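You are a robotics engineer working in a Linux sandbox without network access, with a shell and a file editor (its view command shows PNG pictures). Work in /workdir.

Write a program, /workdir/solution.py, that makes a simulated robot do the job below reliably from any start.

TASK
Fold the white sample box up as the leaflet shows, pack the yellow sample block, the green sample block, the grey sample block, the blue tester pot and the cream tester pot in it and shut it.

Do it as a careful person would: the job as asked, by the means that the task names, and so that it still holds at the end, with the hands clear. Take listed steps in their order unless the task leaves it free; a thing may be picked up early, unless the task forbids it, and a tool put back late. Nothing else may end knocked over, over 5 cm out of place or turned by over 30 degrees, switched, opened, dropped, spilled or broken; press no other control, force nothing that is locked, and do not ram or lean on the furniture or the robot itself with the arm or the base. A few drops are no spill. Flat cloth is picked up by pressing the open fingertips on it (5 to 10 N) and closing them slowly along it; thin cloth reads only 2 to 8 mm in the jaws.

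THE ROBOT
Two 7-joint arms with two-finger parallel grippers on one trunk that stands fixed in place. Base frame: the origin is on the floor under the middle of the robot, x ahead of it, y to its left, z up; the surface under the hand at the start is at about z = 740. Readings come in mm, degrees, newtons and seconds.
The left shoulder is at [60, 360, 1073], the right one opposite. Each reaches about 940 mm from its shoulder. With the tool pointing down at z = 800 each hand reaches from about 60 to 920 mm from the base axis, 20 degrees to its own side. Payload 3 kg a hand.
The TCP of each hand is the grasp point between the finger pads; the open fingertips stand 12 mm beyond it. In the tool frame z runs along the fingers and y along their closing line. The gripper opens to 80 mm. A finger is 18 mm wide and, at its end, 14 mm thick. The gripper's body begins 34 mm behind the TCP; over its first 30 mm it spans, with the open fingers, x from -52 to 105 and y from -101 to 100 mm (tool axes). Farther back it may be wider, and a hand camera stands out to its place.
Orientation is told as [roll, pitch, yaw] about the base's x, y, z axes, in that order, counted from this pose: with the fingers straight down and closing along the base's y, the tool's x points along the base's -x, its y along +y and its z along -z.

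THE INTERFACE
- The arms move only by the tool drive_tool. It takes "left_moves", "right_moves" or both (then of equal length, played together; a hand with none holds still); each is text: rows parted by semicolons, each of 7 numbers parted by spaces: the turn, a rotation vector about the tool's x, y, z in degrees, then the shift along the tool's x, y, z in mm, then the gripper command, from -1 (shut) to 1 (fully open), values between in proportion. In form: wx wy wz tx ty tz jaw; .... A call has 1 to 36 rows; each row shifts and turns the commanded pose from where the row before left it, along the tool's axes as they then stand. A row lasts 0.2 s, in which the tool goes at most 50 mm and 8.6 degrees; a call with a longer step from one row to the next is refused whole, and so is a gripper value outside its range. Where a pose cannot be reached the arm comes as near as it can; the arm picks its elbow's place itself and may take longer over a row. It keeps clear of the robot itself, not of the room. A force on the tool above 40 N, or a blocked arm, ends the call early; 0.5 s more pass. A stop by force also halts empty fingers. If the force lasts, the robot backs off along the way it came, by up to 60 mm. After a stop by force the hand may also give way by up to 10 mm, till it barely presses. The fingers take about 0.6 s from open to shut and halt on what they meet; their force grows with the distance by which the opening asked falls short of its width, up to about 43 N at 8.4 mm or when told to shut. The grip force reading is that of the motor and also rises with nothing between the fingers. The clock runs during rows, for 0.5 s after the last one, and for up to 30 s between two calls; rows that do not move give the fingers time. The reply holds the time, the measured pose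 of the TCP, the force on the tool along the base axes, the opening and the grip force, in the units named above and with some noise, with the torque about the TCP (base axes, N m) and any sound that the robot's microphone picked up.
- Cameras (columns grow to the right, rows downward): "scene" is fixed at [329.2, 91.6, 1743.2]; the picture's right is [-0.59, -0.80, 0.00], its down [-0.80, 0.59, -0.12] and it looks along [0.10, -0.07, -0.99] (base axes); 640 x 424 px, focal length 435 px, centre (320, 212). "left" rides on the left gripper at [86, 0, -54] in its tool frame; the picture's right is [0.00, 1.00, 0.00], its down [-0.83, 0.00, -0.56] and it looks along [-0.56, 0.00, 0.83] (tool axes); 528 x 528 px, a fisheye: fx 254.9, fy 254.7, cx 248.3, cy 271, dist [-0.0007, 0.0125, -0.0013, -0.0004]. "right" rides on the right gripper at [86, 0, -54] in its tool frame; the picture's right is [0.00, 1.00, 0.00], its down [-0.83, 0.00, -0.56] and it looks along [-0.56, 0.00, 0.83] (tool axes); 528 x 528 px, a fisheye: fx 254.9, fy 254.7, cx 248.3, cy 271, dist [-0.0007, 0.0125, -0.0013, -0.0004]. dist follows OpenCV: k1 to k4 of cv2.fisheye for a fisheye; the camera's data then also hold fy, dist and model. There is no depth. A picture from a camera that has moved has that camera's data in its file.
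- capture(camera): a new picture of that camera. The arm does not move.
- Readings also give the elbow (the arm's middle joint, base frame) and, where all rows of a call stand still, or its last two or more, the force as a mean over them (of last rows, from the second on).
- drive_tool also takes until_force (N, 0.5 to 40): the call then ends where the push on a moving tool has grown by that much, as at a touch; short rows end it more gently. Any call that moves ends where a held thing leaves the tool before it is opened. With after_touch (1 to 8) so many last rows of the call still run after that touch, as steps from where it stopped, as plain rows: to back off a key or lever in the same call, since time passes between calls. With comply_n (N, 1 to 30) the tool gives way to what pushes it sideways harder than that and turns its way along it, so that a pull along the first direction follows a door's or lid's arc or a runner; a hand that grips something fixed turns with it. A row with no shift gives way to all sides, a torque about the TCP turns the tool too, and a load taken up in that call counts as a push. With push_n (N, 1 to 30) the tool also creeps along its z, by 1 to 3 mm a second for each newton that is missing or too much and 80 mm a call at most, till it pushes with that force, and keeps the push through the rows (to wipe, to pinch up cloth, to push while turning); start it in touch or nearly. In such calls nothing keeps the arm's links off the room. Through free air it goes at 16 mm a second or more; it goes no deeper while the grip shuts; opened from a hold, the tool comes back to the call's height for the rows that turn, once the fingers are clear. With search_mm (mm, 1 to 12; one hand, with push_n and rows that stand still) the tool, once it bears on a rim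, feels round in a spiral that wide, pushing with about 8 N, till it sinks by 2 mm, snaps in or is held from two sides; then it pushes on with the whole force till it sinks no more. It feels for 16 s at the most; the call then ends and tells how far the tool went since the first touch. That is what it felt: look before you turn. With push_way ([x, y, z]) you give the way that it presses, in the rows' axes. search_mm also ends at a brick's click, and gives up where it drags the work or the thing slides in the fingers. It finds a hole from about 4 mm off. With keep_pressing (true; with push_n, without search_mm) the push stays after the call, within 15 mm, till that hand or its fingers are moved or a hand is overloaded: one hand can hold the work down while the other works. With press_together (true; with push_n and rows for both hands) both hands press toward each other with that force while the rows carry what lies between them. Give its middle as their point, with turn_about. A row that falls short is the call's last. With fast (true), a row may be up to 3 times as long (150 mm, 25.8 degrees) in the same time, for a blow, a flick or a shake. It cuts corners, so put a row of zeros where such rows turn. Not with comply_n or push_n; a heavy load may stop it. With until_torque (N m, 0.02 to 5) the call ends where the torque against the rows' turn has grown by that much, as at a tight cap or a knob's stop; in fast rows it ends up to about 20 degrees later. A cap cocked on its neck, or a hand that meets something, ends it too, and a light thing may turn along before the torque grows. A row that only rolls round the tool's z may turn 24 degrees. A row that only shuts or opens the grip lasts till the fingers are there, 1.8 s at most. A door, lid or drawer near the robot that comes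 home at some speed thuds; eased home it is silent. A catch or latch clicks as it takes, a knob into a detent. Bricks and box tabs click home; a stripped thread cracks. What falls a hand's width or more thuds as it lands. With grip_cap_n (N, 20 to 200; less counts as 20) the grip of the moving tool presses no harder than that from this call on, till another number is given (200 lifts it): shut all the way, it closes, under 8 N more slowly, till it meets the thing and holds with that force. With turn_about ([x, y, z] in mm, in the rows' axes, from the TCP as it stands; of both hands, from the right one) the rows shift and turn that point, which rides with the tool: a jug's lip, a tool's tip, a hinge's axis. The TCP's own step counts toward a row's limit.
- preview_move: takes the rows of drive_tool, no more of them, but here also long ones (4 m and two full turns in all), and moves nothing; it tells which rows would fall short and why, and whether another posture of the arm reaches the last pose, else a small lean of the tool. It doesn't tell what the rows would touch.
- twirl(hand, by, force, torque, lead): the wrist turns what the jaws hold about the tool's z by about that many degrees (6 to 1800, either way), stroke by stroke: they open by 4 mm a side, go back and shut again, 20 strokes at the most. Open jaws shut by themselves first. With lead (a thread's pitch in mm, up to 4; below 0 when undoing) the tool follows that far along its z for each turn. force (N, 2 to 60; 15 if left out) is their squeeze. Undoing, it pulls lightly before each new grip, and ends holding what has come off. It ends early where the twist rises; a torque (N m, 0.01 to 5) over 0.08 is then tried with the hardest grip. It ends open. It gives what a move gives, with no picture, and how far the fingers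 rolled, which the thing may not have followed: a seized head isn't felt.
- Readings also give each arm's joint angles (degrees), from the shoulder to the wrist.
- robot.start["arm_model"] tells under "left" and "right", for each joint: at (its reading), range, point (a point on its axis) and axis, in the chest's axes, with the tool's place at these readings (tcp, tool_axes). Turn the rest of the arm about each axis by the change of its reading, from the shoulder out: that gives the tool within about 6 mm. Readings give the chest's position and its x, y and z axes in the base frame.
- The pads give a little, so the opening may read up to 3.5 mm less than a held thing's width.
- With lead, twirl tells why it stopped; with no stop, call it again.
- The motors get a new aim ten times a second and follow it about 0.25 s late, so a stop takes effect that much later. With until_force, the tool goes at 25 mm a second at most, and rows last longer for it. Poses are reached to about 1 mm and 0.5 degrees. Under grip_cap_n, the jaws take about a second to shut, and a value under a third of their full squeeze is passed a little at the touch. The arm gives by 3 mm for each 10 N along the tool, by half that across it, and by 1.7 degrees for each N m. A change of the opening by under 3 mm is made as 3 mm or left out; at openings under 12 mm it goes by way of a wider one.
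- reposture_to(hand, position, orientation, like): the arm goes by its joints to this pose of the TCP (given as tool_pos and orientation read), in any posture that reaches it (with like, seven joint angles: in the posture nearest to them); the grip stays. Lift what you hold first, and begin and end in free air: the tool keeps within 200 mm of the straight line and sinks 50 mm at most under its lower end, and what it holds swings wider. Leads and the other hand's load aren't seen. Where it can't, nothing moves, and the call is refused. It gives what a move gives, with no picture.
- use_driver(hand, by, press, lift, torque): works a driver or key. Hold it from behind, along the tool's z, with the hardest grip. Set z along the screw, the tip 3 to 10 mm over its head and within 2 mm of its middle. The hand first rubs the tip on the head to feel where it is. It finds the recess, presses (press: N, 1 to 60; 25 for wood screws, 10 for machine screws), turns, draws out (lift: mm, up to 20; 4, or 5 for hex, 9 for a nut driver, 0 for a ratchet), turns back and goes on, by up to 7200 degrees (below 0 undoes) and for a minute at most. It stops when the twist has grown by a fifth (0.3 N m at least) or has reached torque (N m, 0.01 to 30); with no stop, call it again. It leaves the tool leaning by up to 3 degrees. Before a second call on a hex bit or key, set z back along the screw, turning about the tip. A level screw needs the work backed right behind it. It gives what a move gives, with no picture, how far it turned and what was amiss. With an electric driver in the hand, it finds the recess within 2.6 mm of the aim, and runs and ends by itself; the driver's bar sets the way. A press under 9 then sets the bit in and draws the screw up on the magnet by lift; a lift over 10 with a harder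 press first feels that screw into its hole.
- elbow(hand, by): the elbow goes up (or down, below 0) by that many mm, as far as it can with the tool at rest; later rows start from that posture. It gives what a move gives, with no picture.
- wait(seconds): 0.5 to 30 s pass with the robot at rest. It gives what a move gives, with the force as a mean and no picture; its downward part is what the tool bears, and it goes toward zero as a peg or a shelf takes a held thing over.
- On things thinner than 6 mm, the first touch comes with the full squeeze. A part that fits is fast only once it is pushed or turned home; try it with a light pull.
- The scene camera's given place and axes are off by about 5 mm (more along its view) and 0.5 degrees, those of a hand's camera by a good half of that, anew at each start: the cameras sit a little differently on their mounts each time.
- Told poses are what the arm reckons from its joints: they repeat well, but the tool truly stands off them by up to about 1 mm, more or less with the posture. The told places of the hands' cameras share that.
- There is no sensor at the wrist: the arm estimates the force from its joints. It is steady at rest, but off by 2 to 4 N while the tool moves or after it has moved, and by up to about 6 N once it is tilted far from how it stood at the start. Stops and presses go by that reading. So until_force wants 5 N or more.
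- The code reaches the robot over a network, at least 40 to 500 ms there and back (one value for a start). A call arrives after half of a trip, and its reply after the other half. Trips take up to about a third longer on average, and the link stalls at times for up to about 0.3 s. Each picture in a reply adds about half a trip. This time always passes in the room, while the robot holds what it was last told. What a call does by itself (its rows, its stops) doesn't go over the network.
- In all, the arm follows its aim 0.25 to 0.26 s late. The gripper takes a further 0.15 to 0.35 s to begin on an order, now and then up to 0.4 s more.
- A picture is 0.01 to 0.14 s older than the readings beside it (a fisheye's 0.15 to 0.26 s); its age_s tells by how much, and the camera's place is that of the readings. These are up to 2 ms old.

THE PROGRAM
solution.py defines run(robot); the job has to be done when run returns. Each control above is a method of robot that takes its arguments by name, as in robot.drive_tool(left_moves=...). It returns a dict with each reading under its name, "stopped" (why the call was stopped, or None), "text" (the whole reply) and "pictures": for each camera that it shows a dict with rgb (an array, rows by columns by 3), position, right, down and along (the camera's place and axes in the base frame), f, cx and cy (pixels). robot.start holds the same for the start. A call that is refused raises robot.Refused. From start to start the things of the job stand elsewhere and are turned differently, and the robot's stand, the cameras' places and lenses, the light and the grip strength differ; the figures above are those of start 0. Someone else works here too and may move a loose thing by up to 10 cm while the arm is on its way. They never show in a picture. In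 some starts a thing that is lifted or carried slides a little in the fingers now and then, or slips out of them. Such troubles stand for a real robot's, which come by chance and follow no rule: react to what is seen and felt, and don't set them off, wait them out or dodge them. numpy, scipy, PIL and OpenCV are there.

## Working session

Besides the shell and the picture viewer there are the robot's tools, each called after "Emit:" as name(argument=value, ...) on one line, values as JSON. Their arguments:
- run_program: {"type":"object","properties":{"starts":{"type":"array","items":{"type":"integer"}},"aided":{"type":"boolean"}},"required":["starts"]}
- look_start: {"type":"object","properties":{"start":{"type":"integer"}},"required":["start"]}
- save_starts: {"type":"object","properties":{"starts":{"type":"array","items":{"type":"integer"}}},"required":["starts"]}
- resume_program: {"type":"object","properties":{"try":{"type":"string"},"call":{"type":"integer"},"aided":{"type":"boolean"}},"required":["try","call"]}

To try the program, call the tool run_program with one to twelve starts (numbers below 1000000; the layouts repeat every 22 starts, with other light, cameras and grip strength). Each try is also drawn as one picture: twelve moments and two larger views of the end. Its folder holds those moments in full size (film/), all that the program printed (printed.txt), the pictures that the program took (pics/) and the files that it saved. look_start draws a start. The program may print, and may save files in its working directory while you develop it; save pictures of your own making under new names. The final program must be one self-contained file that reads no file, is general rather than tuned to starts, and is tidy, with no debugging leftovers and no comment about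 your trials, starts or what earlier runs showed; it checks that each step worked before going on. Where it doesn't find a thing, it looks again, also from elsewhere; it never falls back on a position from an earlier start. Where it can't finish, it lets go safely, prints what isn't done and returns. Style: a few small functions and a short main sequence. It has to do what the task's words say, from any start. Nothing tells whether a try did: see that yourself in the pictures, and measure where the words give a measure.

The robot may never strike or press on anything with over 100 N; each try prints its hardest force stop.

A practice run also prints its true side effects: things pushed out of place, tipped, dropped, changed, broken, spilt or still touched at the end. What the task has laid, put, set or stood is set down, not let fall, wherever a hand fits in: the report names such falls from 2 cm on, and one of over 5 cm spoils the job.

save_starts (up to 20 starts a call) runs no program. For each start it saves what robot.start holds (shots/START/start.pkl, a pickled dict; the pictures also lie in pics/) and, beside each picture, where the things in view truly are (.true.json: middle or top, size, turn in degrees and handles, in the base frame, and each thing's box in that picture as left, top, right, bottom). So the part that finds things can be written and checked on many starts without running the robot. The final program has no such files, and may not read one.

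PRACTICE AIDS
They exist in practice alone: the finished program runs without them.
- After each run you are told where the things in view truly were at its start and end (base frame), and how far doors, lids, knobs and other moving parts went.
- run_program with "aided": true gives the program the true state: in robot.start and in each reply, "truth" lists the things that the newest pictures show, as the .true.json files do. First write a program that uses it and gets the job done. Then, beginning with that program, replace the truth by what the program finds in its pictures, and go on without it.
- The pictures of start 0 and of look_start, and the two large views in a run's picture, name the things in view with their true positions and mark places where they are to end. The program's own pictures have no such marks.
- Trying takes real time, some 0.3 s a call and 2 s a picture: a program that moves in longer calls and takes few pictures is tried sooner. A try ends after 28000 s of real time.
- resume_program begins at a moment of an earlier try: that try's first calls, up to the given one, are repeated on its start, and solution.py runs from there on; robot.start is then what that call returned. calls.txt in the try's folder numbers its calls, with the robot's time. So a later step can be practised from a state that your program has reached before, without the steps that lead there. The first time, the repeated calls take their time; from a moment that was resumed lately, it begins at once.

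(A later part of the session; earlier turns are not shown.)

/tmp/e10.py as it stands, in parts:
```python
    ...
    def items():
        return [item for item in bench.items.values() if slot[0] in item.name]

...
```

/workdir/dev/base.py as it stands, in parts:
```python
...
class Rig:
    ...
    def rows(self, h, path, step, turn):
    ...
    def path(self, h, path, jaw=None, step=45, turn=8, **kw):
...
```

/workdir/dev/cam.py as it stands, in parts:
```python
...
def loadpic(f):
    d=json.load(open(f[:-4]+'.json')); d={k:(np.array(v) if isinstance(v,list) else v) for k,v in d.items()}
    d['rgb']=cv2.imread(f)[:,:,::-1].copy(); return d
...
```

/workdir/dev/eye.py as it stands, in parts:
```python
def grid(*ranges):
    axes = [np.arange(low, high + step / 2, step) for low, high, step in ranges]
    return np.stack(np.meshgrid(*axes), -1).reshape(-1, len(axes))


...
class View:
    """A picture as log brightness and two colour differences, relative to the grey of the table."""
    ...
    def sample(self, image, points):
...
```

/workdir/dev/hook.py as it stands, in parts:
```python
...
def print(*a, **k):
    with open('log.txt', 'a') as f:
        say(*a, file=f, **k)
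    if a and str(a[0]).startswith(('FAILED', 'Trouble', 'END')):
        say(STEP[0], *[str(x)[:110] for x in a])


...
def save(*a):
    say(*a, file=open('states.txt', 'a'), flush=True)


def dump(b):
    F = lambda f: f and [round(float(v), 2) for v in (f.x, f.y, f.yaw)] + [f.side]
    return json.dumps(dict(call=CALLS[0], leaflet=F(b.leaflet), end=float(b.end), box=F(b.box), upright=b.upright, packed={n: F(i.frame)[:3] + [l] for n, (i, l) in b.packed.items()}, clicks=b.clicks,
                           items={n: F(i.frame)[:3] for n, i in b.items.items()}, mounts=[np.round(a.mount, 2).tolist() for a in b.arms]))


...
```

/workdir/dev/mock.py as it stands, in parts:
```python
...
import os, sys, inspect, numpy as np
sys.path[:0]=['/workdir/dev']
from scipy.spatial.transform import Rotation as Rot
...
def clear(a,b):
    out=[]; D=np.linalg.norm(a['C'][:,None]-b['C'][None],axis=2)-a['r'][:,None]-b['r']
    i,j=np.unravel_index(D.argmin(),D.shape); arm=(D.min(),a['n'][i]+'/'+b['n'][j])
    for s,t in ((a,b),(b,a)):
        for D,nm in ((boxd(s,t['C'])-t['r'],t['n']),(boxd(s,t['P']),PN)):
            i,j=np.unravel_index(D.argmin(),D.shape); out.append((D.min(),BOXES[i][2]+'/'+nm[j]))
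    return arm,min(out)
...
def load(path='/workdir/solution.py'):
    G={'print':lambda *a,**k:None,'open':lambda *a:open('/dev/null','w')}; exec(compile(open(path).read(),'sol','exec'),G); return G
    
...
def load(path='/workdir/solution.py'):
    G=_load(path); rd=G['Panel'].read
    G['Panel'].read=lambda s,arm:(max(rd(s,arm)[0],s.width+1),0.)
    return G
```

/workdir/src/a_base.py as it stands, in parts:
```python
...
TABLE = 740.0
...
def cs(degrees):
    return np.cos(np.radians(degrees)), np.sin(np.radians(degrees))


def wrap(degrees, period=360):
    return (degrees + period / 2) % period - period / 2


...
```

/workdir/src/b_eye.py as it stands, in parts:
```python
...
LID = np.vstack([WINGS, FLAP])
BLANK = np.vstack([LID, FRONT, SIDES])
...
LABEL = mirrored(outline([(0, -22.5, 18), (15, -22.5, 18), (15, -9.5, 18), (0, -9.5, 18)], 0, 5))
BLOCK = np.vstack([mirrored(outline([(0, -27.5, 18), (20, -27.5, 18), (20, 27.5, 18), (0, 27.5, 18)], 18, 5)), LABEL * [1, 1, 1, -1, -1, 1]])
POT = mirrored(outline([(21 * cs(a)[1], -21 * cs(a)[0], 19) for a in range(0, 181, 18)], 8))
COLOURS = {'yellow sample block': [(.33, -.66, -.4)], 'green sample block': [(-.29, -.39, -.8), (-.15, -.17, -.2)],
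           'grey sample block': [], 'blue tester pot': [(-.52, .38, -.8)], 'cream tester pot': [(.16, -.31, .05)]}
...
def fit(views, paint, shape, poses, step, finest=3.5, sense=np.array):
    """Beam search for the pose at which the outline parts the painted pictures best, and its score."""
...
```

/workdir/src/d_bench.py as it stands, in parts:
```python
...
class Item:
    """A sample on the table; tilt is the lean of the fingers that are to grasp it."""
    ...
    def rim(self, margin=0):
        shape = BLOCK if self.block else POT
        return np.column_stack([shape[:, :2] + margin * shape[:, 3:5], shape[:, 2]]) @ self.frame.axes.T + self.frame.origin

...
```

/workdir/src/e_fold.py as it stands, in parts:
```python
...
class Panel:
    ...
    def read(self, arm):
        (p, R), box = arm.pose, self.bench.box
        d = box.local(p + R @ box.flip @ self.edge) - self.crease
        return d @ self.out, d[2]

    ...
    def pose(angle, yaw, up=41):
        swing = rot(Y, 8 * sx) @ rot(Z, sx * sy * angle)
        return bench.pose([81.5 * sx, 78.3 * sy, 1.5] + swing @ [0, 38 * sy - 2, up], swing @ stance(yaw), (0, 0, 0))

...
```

View /tmp/a.png

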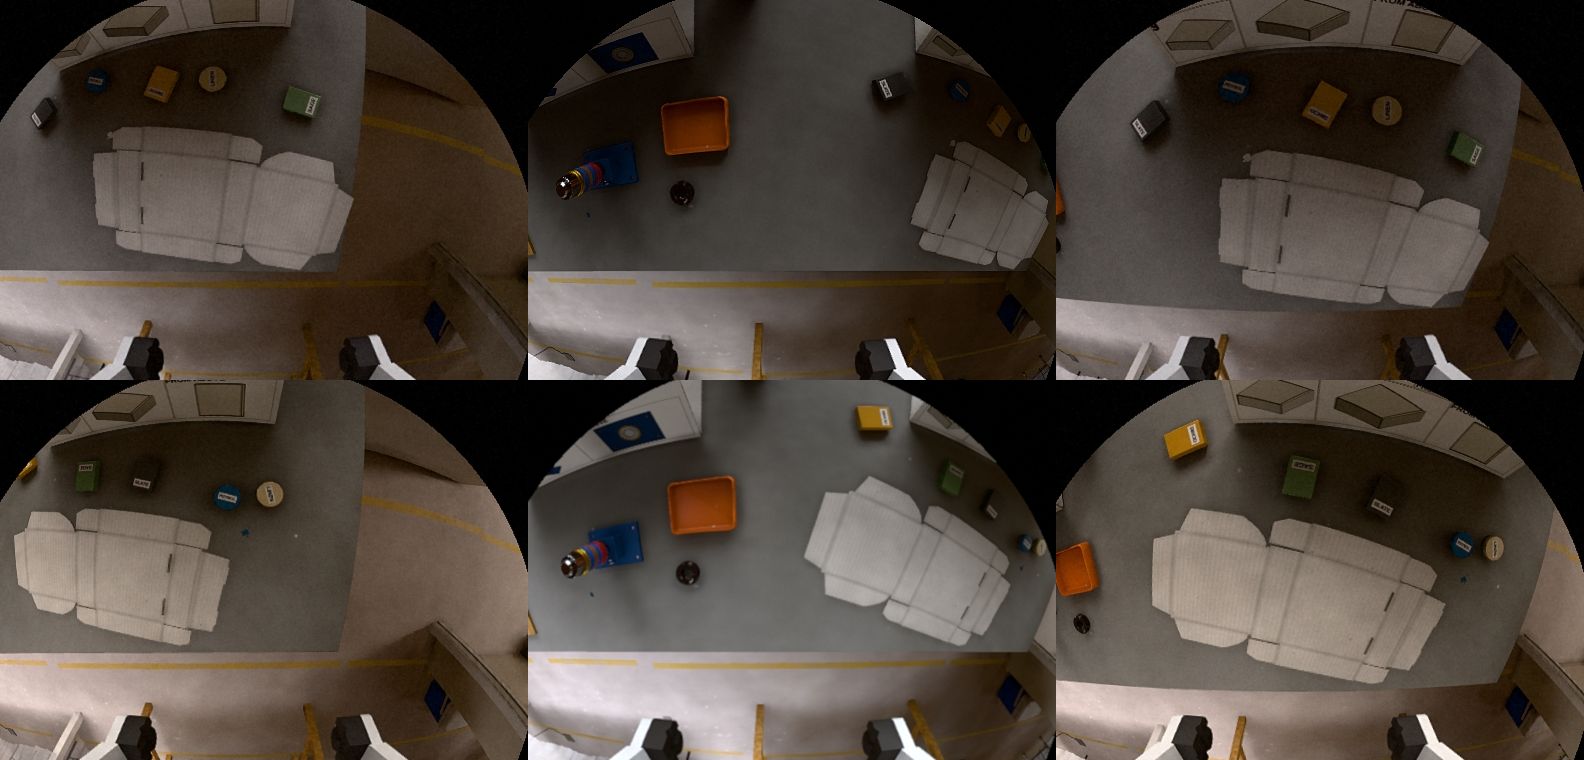

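Emit:
save_starts(starts=[3015,3019,3026,3027,3034,3037,3041,3048,3049,3056,3059,3063,3070,3071,3078,3081,3085,3092,3093,3100])

```text
shots/3015: start.pkl, pics/000_scene.true.json, pics/000_right.true.json, pics/000_left.true.json
shots/3019: start.pkl, pics/000_scene.true.json, pics/000_right.true.json, pics/000_left.true.json
shots/3026: start.pkl, pics/000_scene.true.json, pics/000_right.true.json, pics/000_left.true.json
shots/3027: start.pkl, pics/000_scene.true.json, pics/000_right.true.json, pics/000_left.true.json
shots/3034: start.pkl, pics/000_scene.true.json, pics/000_right.true.json, pics/000_left.true.json
shots/3037: start.pkl, pics/000_scene.true.json, pics/000_right.true.json, pics/000_left.true.json
shots/3041: start.pkl, pics/000_scene.true.json, pics/000_right.true.json, pics/000_left.true.json
shots/3048: start.pkl, pics/000_scene.true.json, pics/000_right.true.json, pics/000_left.true.json
shots/3049: start.pkl, pics/000_scene.true.json, pics/000_right.true.json, pics/000_left.true.json
shots/3056: start.pkl, pics/000_scene.true.json, pics/000_right.true.json, pics/000_left.true.json
shots/3059: start.pkl, pics/000_scene.true.json, pics/000_right.true.json, pics/000_left.true.json
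shots/3063: start.pkl, pics/000_scene.true.json, pics/000_right.true.json, pics/000_left.true.json
shots/3070: start.pkl, pics/000_scene.true.json, pics/000_right.true.json, pics/000_left.true.json
shots/3071: start.pkl, pics/000_scene.true.json, pics/000_right.true.json, pics/000_left.true.json
shots/3078: start.pkl, pics/000_scene.true.json, pics/000_right.true.json, pics/000_left.true.json
shots/3081: start.pkl, pics/000_scene.true.json, pics/000_right.true.json, pics/000_left.true.json
shots/3085: start.pkl, pics/000_scene.true.json, pics/000_right.true.json, pics/000_left.true.json
shots/3092: start.pkl, pics/000_scene.true.json, pics/000_right.true.json, pics/000_left.true.json
shots/3093: start.pkl, pics/000_scene.true.json, pics/000_right.true.json, pics/000_left.true.json
shots/3100: start.pkl, pics/000_scene.true.json, pics/000_right.true.json, pics/000_left.true.json
```

```bash
cd /workdir && cat truth.py dev/cam.py | cut -c1-200 | head -40; ls runs | awk -F_ '$1>=64' | tr '\n' ' '; du -sh runs; df -h . | tail -1
```

```text
import json,glob
def load(s):
    T={}
    for c in ('scene','left','right'):
        for t in json.load(open(f'/workdir/shots/{s}/pics/000_{c}.true.json'))['things']:
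            T.setdefault(t['name'],t)
    return T

import cv2,json,numpy as np
def loadpic(f):
    d=json.load(open(f[:-4]+'.json')); d={k:(np.array(v) if isinstance(v,list) else v) for k,v in d.items()}
    d['rgb']=cv2.imread(f)[:,:,::-1].copy(); return d
def project(c,P):
    P=np.asarray(P,float)-c['position']
    x,y,z=P@c['right'],P@c['down'],P@c['along']
    if c.get('model')=='fisheye':
        r=np.hypot(x,y)+1e-9; t=np.arctan2(r,z); k=c['dist']
        td=t*(1+k[0]*t**2+k[1]*t**4+k[2]*t**6+k[3]*t**8)
        return np.stack([c['cx']+c['f']*td*x/r,c['cy']+c['fy']*td*y/r],-1)
    return np.stack([c['cx']+c['f']*x/z,c['cy']+c['f']*y/z],-1)
def ortho(c,o,u,v,w,h,s):
    a,b=np.meshgrid(np.arange(int(w*s))/s,np.arange(int(h*s))/s)
    P=np.asarray(o)+a[...,None]*np.asarray(u)+b[...,None]*np.asarray(v)
    q=project(c,P).astype(np.float32)
    return cv2.remap(c['rgb'],q[...,0],q[...,1],cv2.INTER_CUBIC)
064_start0 064_start16 064_start2 064_start21 065_start0 066_start0 067_start0 068_start16 069_start2 070_start5 071_start1 071_start13 071_start20 071_start5 072_start13 073_start1 073_start13 073_start20 073_start5 074_start5 075_start1 075_start12 075_start13 075_start5 076_start1 077_start0 077_start11 077_start12 077_start16 077_start2 077_start5 078_start16 079_start10 079_start14 079_start18 079_start20 079_start21 079_start4 079_start6 079_start7 080_start10 081_start0 081_start10 081_start16 081_start20 081_start21 081_start5 082_start10 083_start0 083_start10 083_start18 083_start20 084_start10 084_start18 084_start20 084_start21 085_start21 086_start21 087_start21 088_start21 089_start21 090_start21 091_start10 091_start18 091_start20 091_start3 091_start8 091_start9 092_start1002 092_start1003 092_start1005 092_start1007 092_start1009 092_start1012 092_start1013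 092_start1017 093_start0 094_start0 095_start1014 095_start1016 095_start1018 095_start1019 095_start1024 095_start1032 095_start1035 095_start1039 096_start1024 096_start1032 096_start1039 096_start1046 096_start1047 096_start1054 096_start1057 096_start1061 097_start1068 097_start1069 097_start1076 097_start1079 097_start1083 097_start1090 097_start1101 097_start1105 2.5G	runs
/dev/vda        252G  4.2G   78G   6% /
```

Emit:
save_starts(starts=[3103,3107,3114,3115,3122,3125,3129,3136,3137,3144,3147,3151,3158,3159,3166,3169,3173,3180,3181,3188])

```text
shots/3103: start.pkl, pics/000_scene.true.json, pics/000_right.true.json, pics/000_left.true.json
shots/3107: start.pkl, pics/000_scene.true.json, pics/000_right.true.json, pics/000_left.true.json
shots/3114: start.pkl, pics/000_scene.true.json, pics/000_right.true.json, pics/000_left.true.json
shots/3115: start.pkl, pics/000_scene.true.json, pics/000_right.true.json, pics/000_left.true.json
shots/3122: start.pkl, pics/000_scene.true.json, pics/000_right.true.json, pics/000_left.true.json
shots/3125: start.pkl, pics/000_scene.true.json, pics/000_right.true.json, pics/000_left.true.json
shots/3129: start.pkl, pics/000_scene.true.json, pics/000_right.true.json, pics/000_left.true.json
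shots/3136: start.pkl, pics/000_scene.true.json, pics/000_right.true.json, pics/000_left.true.json
shots/3137: start.pkl, pics/000_scene.true.json, pics/000_right.true.json, pics/000_left.true.json
shots/3144: start.pkl, pics/000_scene.true.json, pics/000_right.true.json, pics/000_left.true.json
shots/3147: start.pkl, pics/000_scene.true.json, pics/000_right.true.json, pics/000_left.true.json
shots/3151: start.pkl, pics/000_scene.true.json, pics/000_right.true.json, pics/000_left.true.json
shots/3158: start.pkl, pics/000_scene.true.json, pics/000_right.true.json, pics/000_left.true.json
shots/3159: start.pkl, pics/000_scene.true.json, pics/000_right.true.json, pics/000_left.true.json
shots/3166: start.pkl, pics/000_scene.true.json, pics/000_right.true.json, pics/000_left.true.json
shots/3169: start.pkl, pics/000_scene.true.json, pics/000_right.true.json, pics/000_left.true.json
shots/3173: start.pkl, pics/000_scene.true.json, pics/000_right.true.json, pics/000_left.true.json
shots/3180: start.pkl, pics/000_scene.true.json, pics/000_right.true.json, pics/000_left.true.json
shots/3181: start.pkl, pics/000_scene.true.json, pics/000_right.true.json, pics/000_left.true.json
shots/3188: start.pkl, pics/000_scene.true.json, pics/000_right.true.json, pics/000_left.true.json
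```

Emit:
save_starts(starts=[3300,3302,3303,3304,3306,3307,3308,3309,3310,3311,3314,3315,3316,3317,3318,3319,3321,3322,3324,3325])

```text
shots/3300: start.pkl, pics/000_scene.true.json, pics/000_right.true.json, pics/000_left.true.json
shots/3302: start.pkl, pics/000_scene.true.json, pics/000_right.true.json, pics/000_left.true.json
shots/3303: start.pkl, pics/000_scene.true.json, pics/000_right.true.json, pics/000_left.true.json
shots/3304: start.pkl, pics/000_scene.true.json, pics/000_right.true.json, pics/000_left.true.json
shots/3306: start.pkl, pics/000_scene.true.json, pics/000_right.true.json, pics/000_left.true.json
shots/3307: start.pkl, pics/000_scene.true.json, pics/000_right.true.json, pics/000_left.true.json
shots/3308: start.pkl, pics/000_scene.true.json, pics/000_right.true.json, pics/000_left.true.json
shots/3309: start.pkl, pics/000_scene.true.json, pics/000_right.true.json, pics/000_left.true.json
shots/3310: start.pkl, pics/000_scene.true.json, pics/000_right.true.json, pics/000_left.true.json
shots/3311: start.pkl, pics/000_scene.true.json, pics/000_right.true.json, pics/000_left.true.json
shots/3314: start.pkl, pics/000_scene.true.json, pics/000_right.true.json, pics/000_left.true.json
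shots/3315: start.pkl, pics/000_scene.true.json, pics/000_right.true.json, pics/000_left.true.json
shots/3316: start.pkl, pics/000_scene.true.json, pics/000_right.true.json, pics/000_left.true.json
shots/3317: start.pkl, pics/000_scene.true.json, pics/000_right.true.json, pics/000_left.true.json
shots/3318: start.pkl, pics/000_scene.true.json, pics/000_right.true.json, pics/000_left.true.json
shots/3319: start.pkl, pics/000_scene.true.json, pics/000_right.true.json, pics/000_left.true.json
shots/3321: start.pkl, pics/000_scene.true.json, pics/000_right.true.json, pics/000_left.true.json
shots/3322: start.pkl, pics/000_scene.true.json, pics/000_right.true.json, pics/000_left.true.json
shots/3324: start.pkl, pics/000_scene.true.json, pics/000_right.true.json, pics/000_left.true.json
shots/3325: start.pkl, pics/000_scene.true.json, pics/000_right.true.json, pics/000_left.true.json
```

Emit:
save_starts(starts=[3326,3328,3329,3330,3331,3332,3333,3336,3337,3338,3339,3340,3341,3343,3344,3346,3347,3348,3350,3351])

```text
shots/3326: start.pkl, pics/000_scene.true.json, pics/000_right.true.json, pics/000_left.true.json
shots/3328: start.pkl, pics/000_scene.true.json, pics/000_right.true.json, pics/000_left.true.json
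shots/3329: start.pkl, pics/000_scene.true.json, pics/000_right.true.json, pics/000_left.true.json
shots/3330: start.pkl, pics/000_scene.true.json, pics/000_right.true.json, pics/000_left.true.json
shots/3331: start.pkl, pics/000_scene.true.json, pics/000_right.true.json, pics/000_left.true.json
shots/3332: start.pkl, pics/000_scene.true.json, pics/000_right.true.json, pics/000_left.true.json
shots/3333: start.pkl, pics/000_scene.true.json, pics/000_right.true.json, pics/000_left.true.json
shots/3336: start.pkl, pics/000_scene.true.json, pics/000_right.true.json, pics/000_left.true.json
shots/3337: start.pkl, pics/000_scene.true.json, pics/000_right.true.json, pics/000_left.true.json
shots/3338: start.pkl, pics/000_scene.true.json, pics/000_right.true.json, pics/000_left.true.json
shots/3339: start.pkl, pics/000_scene.true.json, pics/000_right.true.json, pics/000_left.true.json
shots/3340: start.pkl, pics/000_scene.true.json, pics/000_right.true.json, pics/000_left.true.json
shots/3341: start.pkl, pics/000_scene.true.json, pics/000_right.true.json, pics/000_left.true.json
shots/3343: start.pkl, pics/000_scene.true.json, pics/000_right.true.json, pics/000_left.true.json
shots/3344: start.pkl, pics/000_scene.true.json, pics/000_right.true.json, pics/000_left.true.json
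shots/3346: start.pkl, pics/000_scene.true.json, pics/000_right.true.json, pics/000_left.true.json
shots/3347: start.pkl, pics/000_scene.true.json, pics/000_right.true.json, pics/000_left.true.json
shots/3348: start.pkl, pics/000_scene.true.json, pics/000_right.true.json, pics/000_left.true.json
shots/3350: start.pkl, pics/000_scene.true.json, pics/000_right.true.json, pics/000_left.true.json
shots/3351: start.pkl, pics/000_scene.true.json, pics/000_right.true.json, pics/000_left.true.json
```

```bash
cd /workdir && cat > dev/data.py <<'E'
"""pairs of views with the samples at their first places"""
import sys,json,glob,os; sys.path[:0]=['/workdir','/workdir/dev']
import numpy as np, truth
from cam import loadpic
def build(d='/workdir/src'):
    G={}; exec(compile(''.join(open(f).read() for f in sorted(glob.glob(d+'/[a-e]_*.py'))),'sol','exec'),G); return G
LEAF=json.load(open('/workdir/dev/leaf.json')); END={12:340,13:390,5:440,1:490,20:490}
def cases(kind='rs'):
    out=[]
    if 'r' in kind:
        seen=set()
        for d in sorted(glob.glob('/workdir/runs/0[6-9][0-9]_start*')+glob.glob('/workdir/runs/1[0-9][0-9]_start*'))[::-1]:
            s=int(d.split('start')[1])
            if s in seen or not os.path.exists(d+'/log.txt') or not open(d+'/log.txt').read().startswith('== 0'): continue
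            fs=sorted(glob.glob(d+'/pics/*.png'),key=lambda f:int(f.split('/')[-1].split('_')[0]))
            st=[json.loads(l.split(' ',2)[2]) for l in open(d+'/states.txt') if l.startswith('STATE 1 ')]
            if len(fs)<13 or not st or 'left' not in fs[11] or 'right' not in fs[12]: continue
            seen.add(s); out.append(('r%d'%s,s%22,fs[11:13],st[0]['mounts'],fs[5:11]))
    if 's' in kind:
        for d in sorted(glob.glob('/workdir/shots/*'),key=lambda d:int(d.split('/')[-1])):
            s=int(d.split('/')[-1]); out.append(('s%d'%s,s%22,[d+'/pics/000_left.png',d+'/pics/000_right.png'],np.zeros((2,6)),[]))
    return out
def views(G,c): return [G['View'](loadpic(f),np.array(m)) for f,m in zip(c[2],c[3])]
E
cat > /tmp/c1.py <<'E'
import sys; sys.path[:0]=['/workdir/dev']
from data import *
import cv2,pickle,warnings; warnings.simplefilter('ignore')
G=build(); rows=[]; C=cases(); print(len(C),sum(c[0][0]=='r' for c in C))
for c in C:
    T=truth.load(c[1])
    for v in views(G,c):
        L=np.log(cv2.GaussianBlur(v.lens['rgb'].astype(np.float32),(0,0),.7)+3); L[np.isnan(v.bright)]=np.nan
        for k,n in enumerate(G['COLOURS']):
            if n not in T: continue
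            it=G['Item'](n,*T[n]['centre'][:2],T[n]['yaw']); ins=it.rim(-5); out=it.rim(9); out[:,2]=740
            if np.linalg.norm(v.place[:2]-it.frame.origin[:2])>400: continue
            a,b=[np.array([v.sample(L[...,j],P) for j in range(3)]) for P in (ins,out)]
            if np.isnan(a).any() or np.isnan(b).any(): continue
            a,b=np.median(a,1),np.median(b,1); rows.append((k,c[0],a,b,np.nanmedian(v.sample(v.bright,out))))
pickle.dump(rows,open('/tmp/rows.pkl','wb'))
im=np.full((900,1500,3),255,np.uint8); col=[(0,200,230),(0,160,0),(90,90,90),(255,0,0),(120,120,255)]
for k,n,a,b,br in rows:
    d=a-b; r,bl=d[0]-d[1],d[2]-d[1]
    cv2.circle(im,(int(500+r*330),int(200-bl*330)),2+(br<-.5)*2,col[k],1 if br<-.5 else -1)
    cv2.circle(im,(int(1350+b.mean()*150-700),int(450-d.mean()*300)),2,col[k],-1)
for t in np.arange(-2,2.1,.5):
    cv2.putText(im,'%.1f'%t,(int(500+t*330),890),0,.4,(0,0,0)); cv2.putText(im,'%.1f'%t,(0,int(200-t*330)),0,.4,(0,0,0)); cv2.putText(im,'%.1f'%t,(1000,int(450-t*300)),0,.4,(0,0,0))
for t in (3,4,5): cv2.putText(im,str(t),(650+t*150,890),0,.4,(0,0,0))
cv2.imwrite('/tmp/a.png',im); print(len(rows))
E
python3 /tmp/c1.py
```

```text
154 34
1056
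```

View /tmp/a.png

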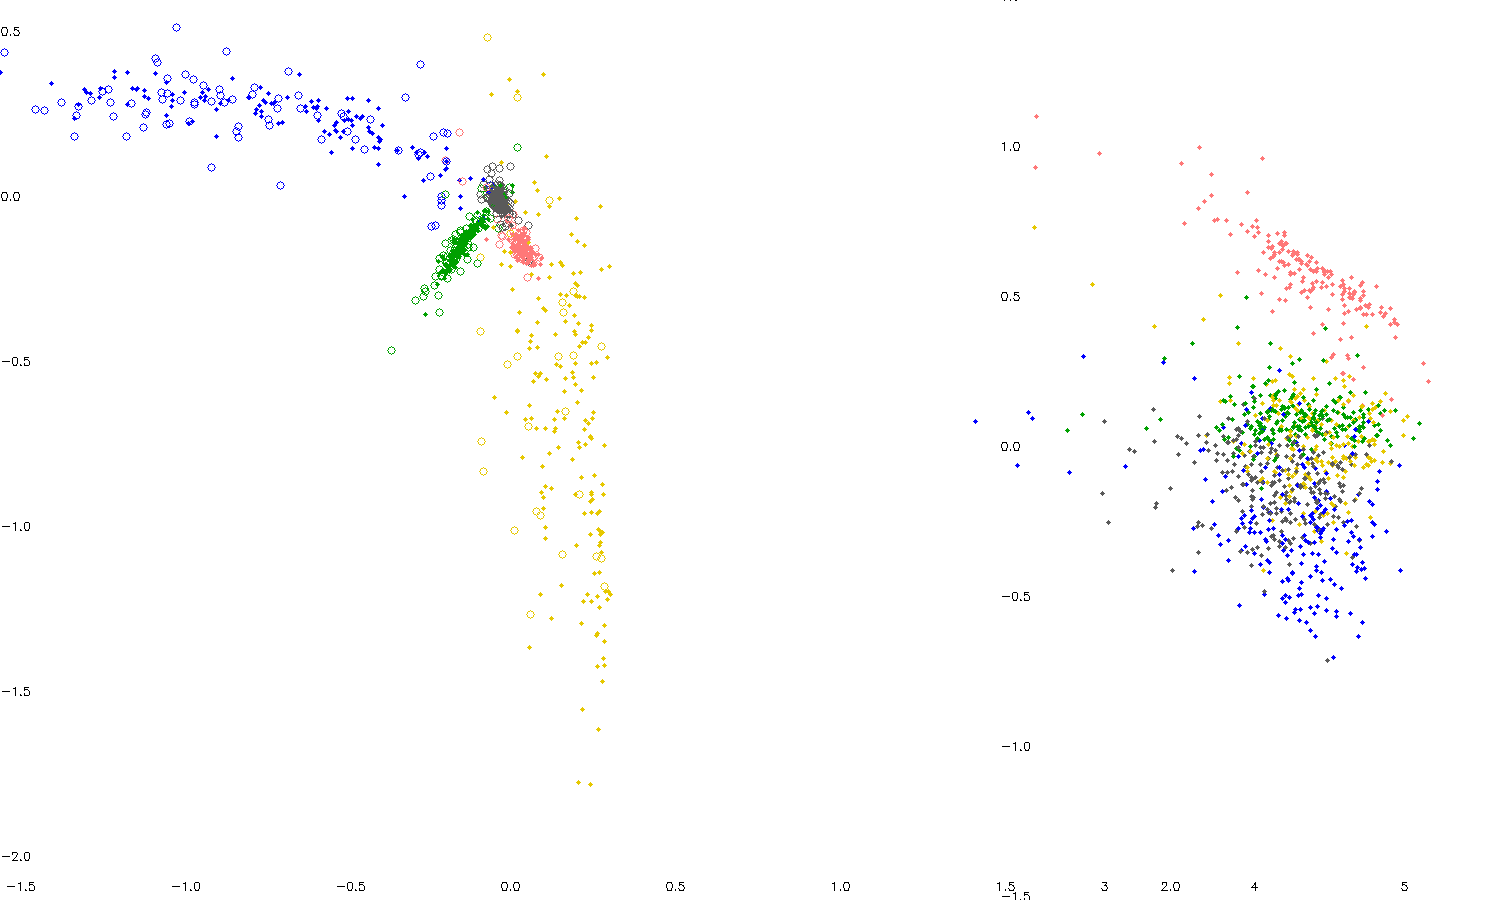

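```bash
cd /workdir && cat > dev/evb.py <<'E'
"""leaflet, end and box scores over all cases"""
import sys; sys.path[:0]=['/workdir/dev']
from data import *
import warnings; warnings.simplefilter('ignore')
G=build(); globals().update({k:v for k,v in G.items() if k[:2]!='__'}); R=[]
for c in cases(sys.argv[1]):
    T=truth.load(c[1])['white sample box']; V=views(G,c); t=np.array([*T['centre'][:2],T['yaw']]); poses=grid((-8,8,2),(-8,8,2),(-2,2,1))+t; o=[]
    for paint in (View.white,View.card):
        for shape in (BLANK,LID):
            p,s=fit(V,paint,shape,poses,2,2.6); o.append(s)
    R.append((o[2],c[0],c[1],np.round(o,2)))
for r in sorted(R,key=lambda r:r[0])[:14]: print(*r[1:])
print(np.percentile([r[3] for r in R],[5,50],axis=0).round(2))
E
cat > dev/evi.py <<'E'
"""sample scores over all cases: evi.py SRC KIND [part]"""
import sys; sys.path[:0]=['/workdir/dev']
from data import *
import warnings,pickle; warnings.simplefilter('ignore')
G=build(sys.argv[1]); globals().update({k:v for k,v in G.items() if k[:2]!='__'}); R=[]; S=[]; f0=fit
def f(*a,**k):
    r=f0(*a,**k); S.append(r); return r
G['fit']=f
for c in cases(sys.argv[2]):
    T=truth.load(c[1]); V=views(G,c)
    for n in COLOURS:
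        if n not in T: continue
        t=np.array([*T[n]['centre'][:2],740]); near=[v for v in V if np.linalg.norm(v.place[:2]-t[:2])<330 and np.isfinite(v.sample(v.bright,Item(n,*t[:2],0).rim(15))).all() and t[0]>v.place[0]-125]
        if not near: continue
        S.clear(); it=G['fit_item'](near,n,t+grid((-17,17,7),(-17,17,7),(0,0,1)),3); sc=max(s[1] for s in S[:len(near)]); p=S[-1][0] if 'grey' in n else max(S,key=lambda s:s[1])[0]
        R.append((n[:5],sc,c[0],np.linalg.norm(p[:2]-t[:2]),abs(wrap(p[2]-T[n]['yaw'],180))*('block' in n)))
for n in COLOURS:
    r=sorted([x for x in R if x[0]==n[:5]],key=lambda x:x[1]); print(n[:5],len(r),'median %.2f'%np.median([x[1] for x in r]),'err',np.percentile([x[3] for x in r],[50,95]).round(1),np.percentile([x[4] for x in r],[50,95]).round(1),*['%s:%.2f'%(x[2],x[1]) for x in r[:9]])
E
export OMP_NUM_THREADS=1; (python3 dev/evb.py rs > /tmp/b.txt 2>&1 &); python3 dev/evi.py src r;  python3 dev/evi.py src s; sleep 20; cat /tmp/b.txt
```

```text
yello 26 median 0.85 err [1.5 4. ] [0.7 1.5] r1076:0.33 r1024:0.73 r1018:0.76 r1005:0.77 r1068:0.80 r18:0.81 r3:0.81 r8:0.82 r1061:0.83
green 34 median 0.75 err [1.8 2.9] [0.9 2.3] r1079:0.29 r18:0.63 r1005:0.66 r1016:0.67 r1105:0.68 r1013:0.70 r1035:0.70 r1002:0.70 r1007:0.70
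grey  31 median 0.86 err [2.3 5.7] [1.8 5.4] r1079:0.08 r1005:0.71 r1009:0.75 r18:0.75 r1035:0.76 r1014:0.78 r1007:0.78 r9:0.82 r1024:0.82
blue  34 median 0.88 err [1.2 3.1] [0. 0.] r1076:0.17 r1079:0.71 r1032:0.73 r20:0.80 r1083:0.81 r1090:0.83 r1061:0.85 r1046:0.85 r1017:0.85
cream 34 median 0.93 err [0.9 2.1] [0. 0.] r1076:0.06 r1016:0.74 r1024:0.75 r1018:0.86 r1079:0.88 r1007:0.90 r1005:0.91 r1017:0.91 r1032:0.91
yello 113 median 0.89 err [3.3 6.4] [0.4 2. ] s3100:0.42 s16:0.76 s3063:0.76 s3300:0.78 s8:0.78 s3344:0.79 s3336:0.80 s3308:0.81 s0:0.81
green 110 median 0.83 err [3.7 7.5] [0.4 1.7] s3137:0.31 s3330:0.38 s3151:0.60 s3085:0.62 s3306:0.71 s3302:0.72 s31:0.73 s3331:0.73 s3321:0.73
grey  111 median 0.86 err [4.1 9.3] [1.4 3.7] s3330:0.13 s3137:0.31 s3318:0.43 s3306:0.57 s18:0.62 s3350:0.63 s37:0.68 s3333:0.70 s3328:0.70
blue  118 median 0.91 err [3.2 7.5] [0. 0.] s3100:0.32 s3137:0.35 s3318:0.43 s3063:0.65 s20:0.66 s3188:0.70 s3034:0.76 s3107:0.77 s3122:0.77
cream 118 median 0.94 err [3.3 6.5] [0. 0.] s3137:0.09 s3100:0.11 s3350:0.22 s3318:0.29 s3166:0.69 s3188:0.75 s3306:0.85 s3317:0.87 s37:0.88
```

```bash
cd /workdir && cat /tmp/b.txt; python3 - <<'E'
from PIL import Image
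import sys; sys.path[:0]=['dev']
import truth
W=Image.new('RGB',(400*4,290*2))
for i,(s,c) in enumerate(((3100,'left'),(3137,'left'),(3330,'left'),(3318,'left'),(3350,'left'),(3330,'right'),(3318,'right'),(3350,'right'))):
    W.paste(Image.open(f'shots/{s}/pics/000_{c}.png').convert('RGB').crop((0,0,528,380)).resize((400,290)),(400*(i%4),290*(i//4)))
W.save('/tmp/a.png')
E
```

```text
s3166 20 [0.29 0.24 0.14 0.1 ]
s3107 5 [0.34 0.43 0.2  0.27]
s3188 20 [0.28 0.3  0.21 0.15]
s3350 6 [0.55 0.58 0.23 0.19]
s3122 20 [0.23 0.22 0.24 0.2 ]
s3034 20 [0.33 0.28 0.25 0.16]
s2 2 [0.25 0.2  0.26 0.19]
s3137 13 [0.41 0.5  0.27 0.28]
s12 12 [0.34 0.34 0.28 0.22]
s3078 20 [0.27 0.25 0.28 0.24]
s3325 3 [0.28 0.15 0.28 0.15]
s3071 13 [0.35 0.51 0.31 0.43]
s3129 5 [0.35 0.37 0.31 0.37]
s3136 12 [0.38 0.41 0.31 0.25]
[[0.32 0.24 0.28 0.2 ]
 [0.58 0.62 0.53 0.58]]
```

View /tmp/a.png

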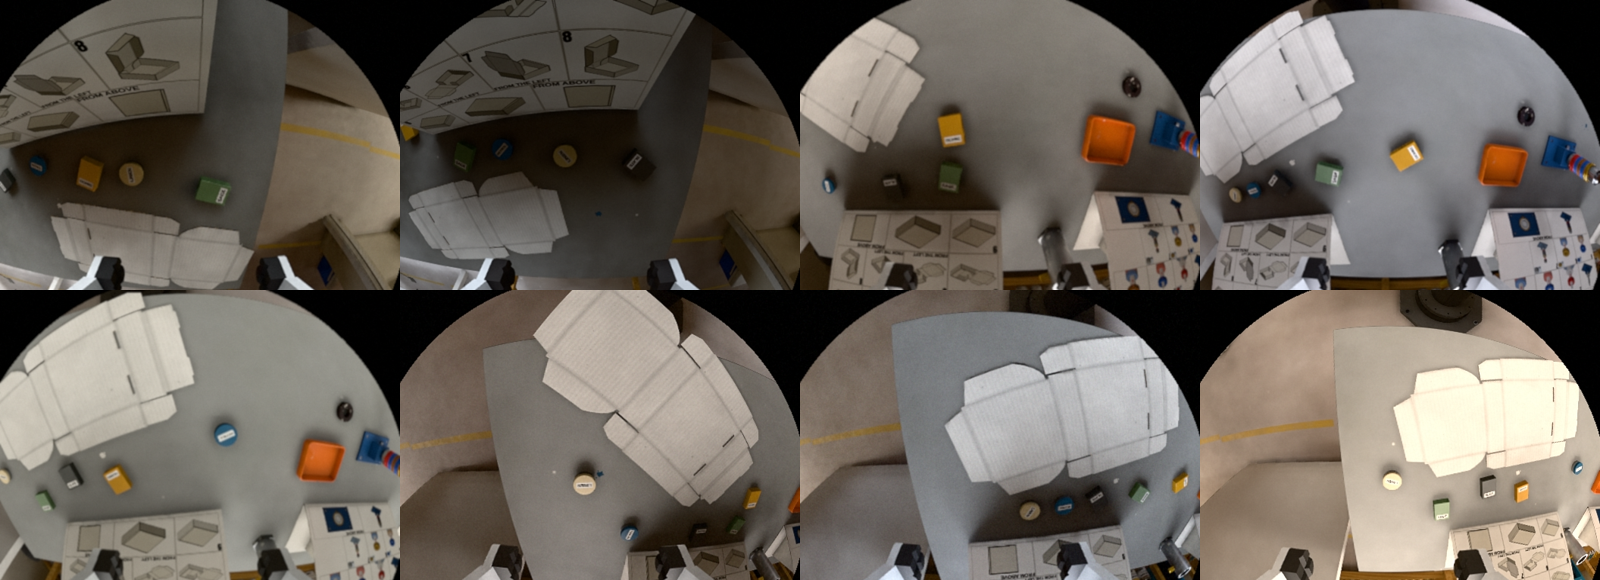

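```bash
cd /workdir; cat > /tmp/c2.py <<'E'
import sys; sys.path[:0]=['/workdir/dev']
from data import *
import cv2,pickle,warnings; warnings.simplefilter('ignore')
G=build('bak/src_ctx15b'); globals().update({k:v for k,v in G.items() if k[:2]!='__'}); out=[]
def edges(v,img,shape,pose,reach):
    poses=pose[None]; c, s = cs(poses[:, 2:])
    edge, normal = (np.stack([c * x - s * y, s * x + c * y, 0 * c * x], -1) for x, y in (shape.T[:2], shape.T[3:5]))
    edge += (poses * [1, 1, 0])[:, None] + np.outer(TABLE + shape[:, 2], Z)
    sf = (((v.place - edge) * normal).sum(2) > 0) * shape[:, 5]; o = edge + reach * normal - sf[..., None] * Z
    return np.array([v.sample(img[...,k], edge - reach * normal)[0] - v.sample(img[...,k], o)[0] for k in range(3)]).T
for c in cases():
    T=truth.load(c[1]); V=views(G,c)
    for n in COLOURS:
        if n not in T: continue
        t=np.array([*T[n]['centre'][:2],740])
        for v in V:
            if not(np.linalg.norm(v.place[:2]-t[:2])<330 and np.isfinite(v.sample(v.bright,Item(n,*t[:2],0).rim(15))).all() and t[0]>v.place[0]-125): continue
            rgb=cv2.GaussianBlur(v.lens['rgb'].astype(np.float32),(0,0),.7)+5; L=np.log(rgb); tone=np.dstack([np.log(rgb.mean(2)),L[...,0]-L[...,1],L[...,2]-L[...,1]])
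            w={'ye':(0,1,-3),'gr':(0,-8,-8),'bl':(0,-3,3),'cr':(2,0,-6)}[n[:2]] if 'grey' not in n else (1.5,0,0); shape=LABEL if 'grey' in n else BLOCK if 'block' in n else POT
            poses=np.vstack([grid((-10,10,4),(-10,10,4),(0,0,1))+[*t[:2],T[n]['yaw']+k] for k in (0,180)])
            p,s=fit([v],lambda v:tone@w,shape,poses,2,3); d=edges(v,tone,shape[shape[:,5]>0] if 'grey' not in n else shape,p,3)
            lab=edges(v,tone,LABEL,p,3) if 'block' in n else None
            out.append((n[:5],c[0],np.median(d,0),np.std(d,0),float(np.nanmedian(v.sample(v.bright,Item(n,*p).rim(12)))),lab is not None and np.median(lab,0)))
pickle.dump(out,open('/tmp/rows.pkl','wb'))
np.set_printoptions(precision=2,suppress=True,linewidth=200)
for n in COLOURS:
    r=[x for x in out if x[0]==n[:5]]; M=np.array([x[2] for x in r]); print(n,len(r),'std',np.median([x[3] for x in r],0),np.percentile([x[3] for x in r],97,0)); print(np.percentile(M,[0,3,25,50,75,97,100],axis=0).T)
    if 'block' in n and 'grey' not in n: print('label',np.percentile([x[5] for x in r],[3,50,97],axis=0).T.ravel())
    print('dark',*[(x[1],x[2]) for x in sorted(r,key=lambda x:x[4])[:4]])
E
OMP_NUM_THREADS=1 python3 /tmp/c2.py | sed 's/array//g'
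```

```text
yellow sample block 161 std [0.19 0.04 0.3 ] [0.48 0.07 0.55]
[[ 0.13  0.18  0.25  0.31  0.4   0.65  0.98]
 [-0.17  0.1   0.18  0.2   0.23  0.28  0.3 ]
 [-1.59 -1.35 -1.02 -0.82 -0.66 -0.45 -0.36]]
label [ 0.28  0.44  0.57 -0.27 -0.2  -0.14  0.34  0.69  1.23]
dark ('r1076', ([ 0.98, -0.17, -0.55], dtype=float32)) ('s3100', ([ 0.51, -0.05, -0.49], dtype=float32)) ('s3100', ([ 0.8 ,  0.01, -0.55], dtype=float32)) ('r1068', ([ 0.51,  0.12, -0.75], dtype=float32))
green sample block 189 std [0.15 0.03 0.04] [0.32 0.07 0.14]
[[ 0.1   0.14  0.21  0.26  0.31  0.46  0.56]
 [-0.35 -0.22 -0.15 -0.13 -0.11 -0.08 -0.08]
 [-0.3  -0.24 -0.17 -0.14 -0.11 -0.06  0.09]]
label [0.31 0.5  0.67 0.05 0.12 0.18 0.07 0.17 0.36]
dark ('s3330', ([ 0.49, -0.23,  0.09], dtype=float32)) ('r1079', ([ 0.35, -0.22, -0.05], dtype=float32)) ('s3137', ([ 0.42, -0.32, -0.24], dtype=float32)) ('s3336', ([ 0.37, -0.16, -0.12], dtype=float32))
grey sample block 180 std [0.09 0.01 0.01] [0.17 0.03 0.04]
[[ 0.46  0.62  0.8   0.92  1.02  1.28  1.49]
 [-0.2  -0.08 -0.03 -0.01  0.01  0.06  0.12]
 [-0.07 -0.05  0.01  0.03  0.06  0.2   0.44]]
dark ('s3318', ([ 1.  , -0.07,  0.04], dtype=float32)) ('s3330', ([ 0.86, -0.09,  0.23], dtype=float32)) ('r1079', ([ 1.32, -0.18,  0.44], dtype=float32)) ('s3322', ([ 0.9 , -0.05,  0.05], dtype=float32))
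blue tester pot 162 std [0.24 0.22 0.05] [0.54 0.47 0.13]
[[-0.38 -0.33 -0.22 -0.17 -0.09  0.13  0.37]
 [-1.35 -1.17 -0.91 -0.74 -0.54 -0.3  -0.19]
 [ 0.13  0.18  0.24  0.28  0.31  0.58  0.81]]
dark ('s3100', ([ 0.14, -1.25,  0.81], dtype=float32)) ('s3137', ([ 0.28, -1.11,  0.81], dtype=float32)) ('r1076', ([ 0.12, -1.07,  0.76], dtype=float32)) ('s3318', ([ 0.37, -0.68,  0.37], dtype=float32))
cream tester pot 164 std [0.24 0.02 0.03] [0.47 0.06 0.13]
[[ 0.13  0.26  0.57  0.65  0.76  1.02  1.13]
 [-0.2  -0.04  0.03  0.05  0.06  0.08  0.14]
 [-0.2  -0.16 -0.12 -0.1  -0.08  0.01  0.17]]
dark ('r1076', ([ 1.07, -0.2 ,  0.01], dtype=float32)) ('s3318', ([ 0.97, -0.09,  0.07], dtype=float32)) ('s3137', ([ 1.13, -0.14, -0.04], dtype=float32)) ('s3100', ([ 0.69, -0.04,  0.05], dtype=float32))
```

```bash
cd /workdir && for c in 20 45; do sed "s/,.7)+5;/,.7)+$c;/; s#/tmp/rows.pkl#/tmp/rows$c.pkl#" /tmp/c2.py > /tmp/c2_$c.py; (OMP_NUM_THREADS=1 python3 /tmp/c2_$c.py | sed 's/array//g; s/, dtype=float32//g' > /tmp/c2_$c.txt &) ; done; sleep 100; cat /tmp/c2_20.txt /tmp/c2_45.txt
```

```text
yellow sample block 161 std [0.15 0.03 0.2 ] [0.36 0.05 0.35]
[[ 0.11  0.16  0.22  0.27  0.33  0.52  0.67]
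 [ 0.02  0.11  0.17  0.19  0.21  0.25  0.26]
 [-1.1  -1.   -0.8  -0.67 -0.55 -0.39 -0.28]]
label [ 0.26  0.4   0.51 -0.24 -0.18 -0.13  0.3   0.55  0.93]
dark ('r1076', ([ 0.62,  0.02, -0.51])) ('s3100', ([ 0.55,  0.02, -0.28])) ('s3100', ([ 0.59,  0.08, -0.5 ])) ('r1068', ([ 0.42,  0.13, -0.59]))
green sample block 189 std [0.12 0.03 0.04] [0.25 0.05 0.07]
[[ 0.09  0.12  0.18  0.22  0.26  0.37  0.44]
 [-0.21 -0.17 -0.13 -0.11 -0.1  -0.07 -0.07]
 [-0.24 -0.2  -0.15 -0.13 -0.11 -0.08 -0.03]]
label [0.28 0.45 0.58 0.05 0.1  0.15 0.06 0.14 0.25]
dark ('s3330', ([ 0.39, -0.17, -0.03])) ('r1079', ([ 0.23, -0.16, -0.11])) ('s3137', ([ 0.26, -0.21, -0.24])) ('s3336', ([ 0.29, -0.13, -0.11]))
grey sample block 180 std [0.07 0.01 0.01] [0.14 0.02 0.02]
[[ 0.42  0.55  0.69  0.79  0.85  1.03  1.17]
 [-0.09 -0.05 -0.01 -0.    0.01  0.05  0.08]
 [-0.05 -0.04  0.    0.02  0.04  0.11  0.18]]
dark ('s3318', ([ 0.8 , -0.04,  0.03])) ('s3330', ([ 0.65, -0.04,  0.11])) ('r1079', ([ 0.96, -0.08,  0.18])) ('s3322', ([ 0.73, -0.03,  0.03]))
blue tester pot 162 std [0.18 0.15 0.04] [0.39 0.24 0.07]
[[-0.34 -0.28 -0.19 -0.13 -0.07  0.09  0.25]
 [-0.9  -0.81 -0.64 -0.55 -0.43 -0.25 -0.17]
 [ 0.12  0.16  0.21  0.23  0.26  0.33  0.43]]
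dark ('s3100', ([ 0.09, -0.65,  0.42])) ('s3137', ([ 0.13, -0.52,  0.39])) ('r1076', ([ 0.06, -0.51,  0.35])) ('s3318', ([ 0.25, -0.48,  0.27]))
cream tester pot 164 std [0.2  0.01 0.02] [0.38 0.04 0.08]
[[ 0.11  0.23  0.5   0.57  0.64  0.8   0.89]
 [-0.05 -0.    0.04  0.05  0.06  0.07  0.12]
 [-0.27 -0.14 -0.12 -0.1  -0.08 -0.03  0.03]]
dark ('s3137', ([ 0.71, -0.01, -0.27])) ('r1076', ([ 0.74, -0.05, -0.23])) ('s3318', ([ 0.79, -0.03, -0.02])) ('s3100', ([ 0.68,  0.01, -0.1 ]))
yellow sample block 161 std [0.11 0.03 0.15] [0.26 0.05 0.23]
[[ 0.09  0.13  0.18  0.22  0.26  0.39  0.43]
 [ 0.05  0.11  0.15  0.17  0.18  0.22  0.22]
 [-0.8  -0.74 -0.6  -0.51 -0.44 -0.32 -0.22]]
label [ 0.22  0.33  0.44 -0.21 -0.15 -0.1   0.25  0.42  0.7 ]
dark ('r1076', ([ 0.38,  0.07, -0.34])) ('s3100', ([ 0.41,  0.05, -0.22])) ('s3100', ([ 0.39,  0.09, -0.37])) ('r1068', ([ 0.32,  0.13, -0.45]))
green sample block 189 std [0.09 0.02 0.03] [0.18 0.04 0.05]
[[ 0.07  0.1   0.14  0.17  0.2   0.27  0.33]
 [-0.14 -0.12 -0.1  -0.09 -0.08 -0.06 -0.06]
 [-0.17 -0.15 -0.12 -0.11 -0.09 -0.07 -0.05]]
label [0.24 0.37 0.46 0.04 0.08 0.12 0.05 0.11 0.18]
dark ('s3330', ([ 0.27, -0.11, -0.07])) ('r1079', ([ 0.15, -0.1 , -0.1 ])) ('s3137', ([ 0.16, -0.12, -0.17])) ('s3336', ([ 0.21, -0.1 , -0.09]))
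grey sample block 180 std [0.06 0.01 0.01] [0.1  0.01 0.01]
[[ 0.37  0.47  0.56  0.63  0.69  0.81  0.87]
 [-0.04 -0.02 -0.01  0.    0.01  0.03  0.04]
 [-0.03 -0.02 -0.    0.01  0.02  0.05  0.08]]
dark ('s3318', ([ 0.6 , -0.02,  0.01])) ('s3330', ([ 0.46, -0.02,  0.05])) ('r1079', ([ 0.68, -0.03,  0.07])) ('s3322', ([ 0.56, -0.01,  0.01]))
blue tester pot 162 std [0.13 0.1  0.03] [0.29 0.15 0.05]
[[-0.28 -0.22 -0.15 -0.1  -0.05  0.06  0.16]
 [-0.62 -0.56 -0.44 -0.38 -0.31 -0.2  -0.14]
 [ 0.1   0.13  0.16  0.18  0.2   0.23  0.27]]
dark ('s3137', ([ 0.07, -0.27,  0.21])) ('s3100', ([ 0.06, -0.36,  0.25])) ('r1076', ([ 0.04, -0.29,  0.2 ])) ('s3318', ([ 0.16, -0.34,  0.19]))
cream tester pot 164 std [0.15 0.01 0.02] [0.29 0.02 0.04]
[[ 0.1   0.2   0.43  0.47  0.52  0.62  0.68]
 [-0.05  0.02  0.04  0.05  0.05  0.07  0.09]
 [-0.23 -0.13 -0.11 -0.1  -0.08 -0.06 -0.04]]
dark ('s3137', ([ 0.43,  0.03, -0.23])) ('r1076', ([ 0.47,  0.02, -0.21])) ('s3318', ([ 0.59, -0.  , -0.06])) ('s3100', ([ 0.45,  0.04, -0.14]))
```

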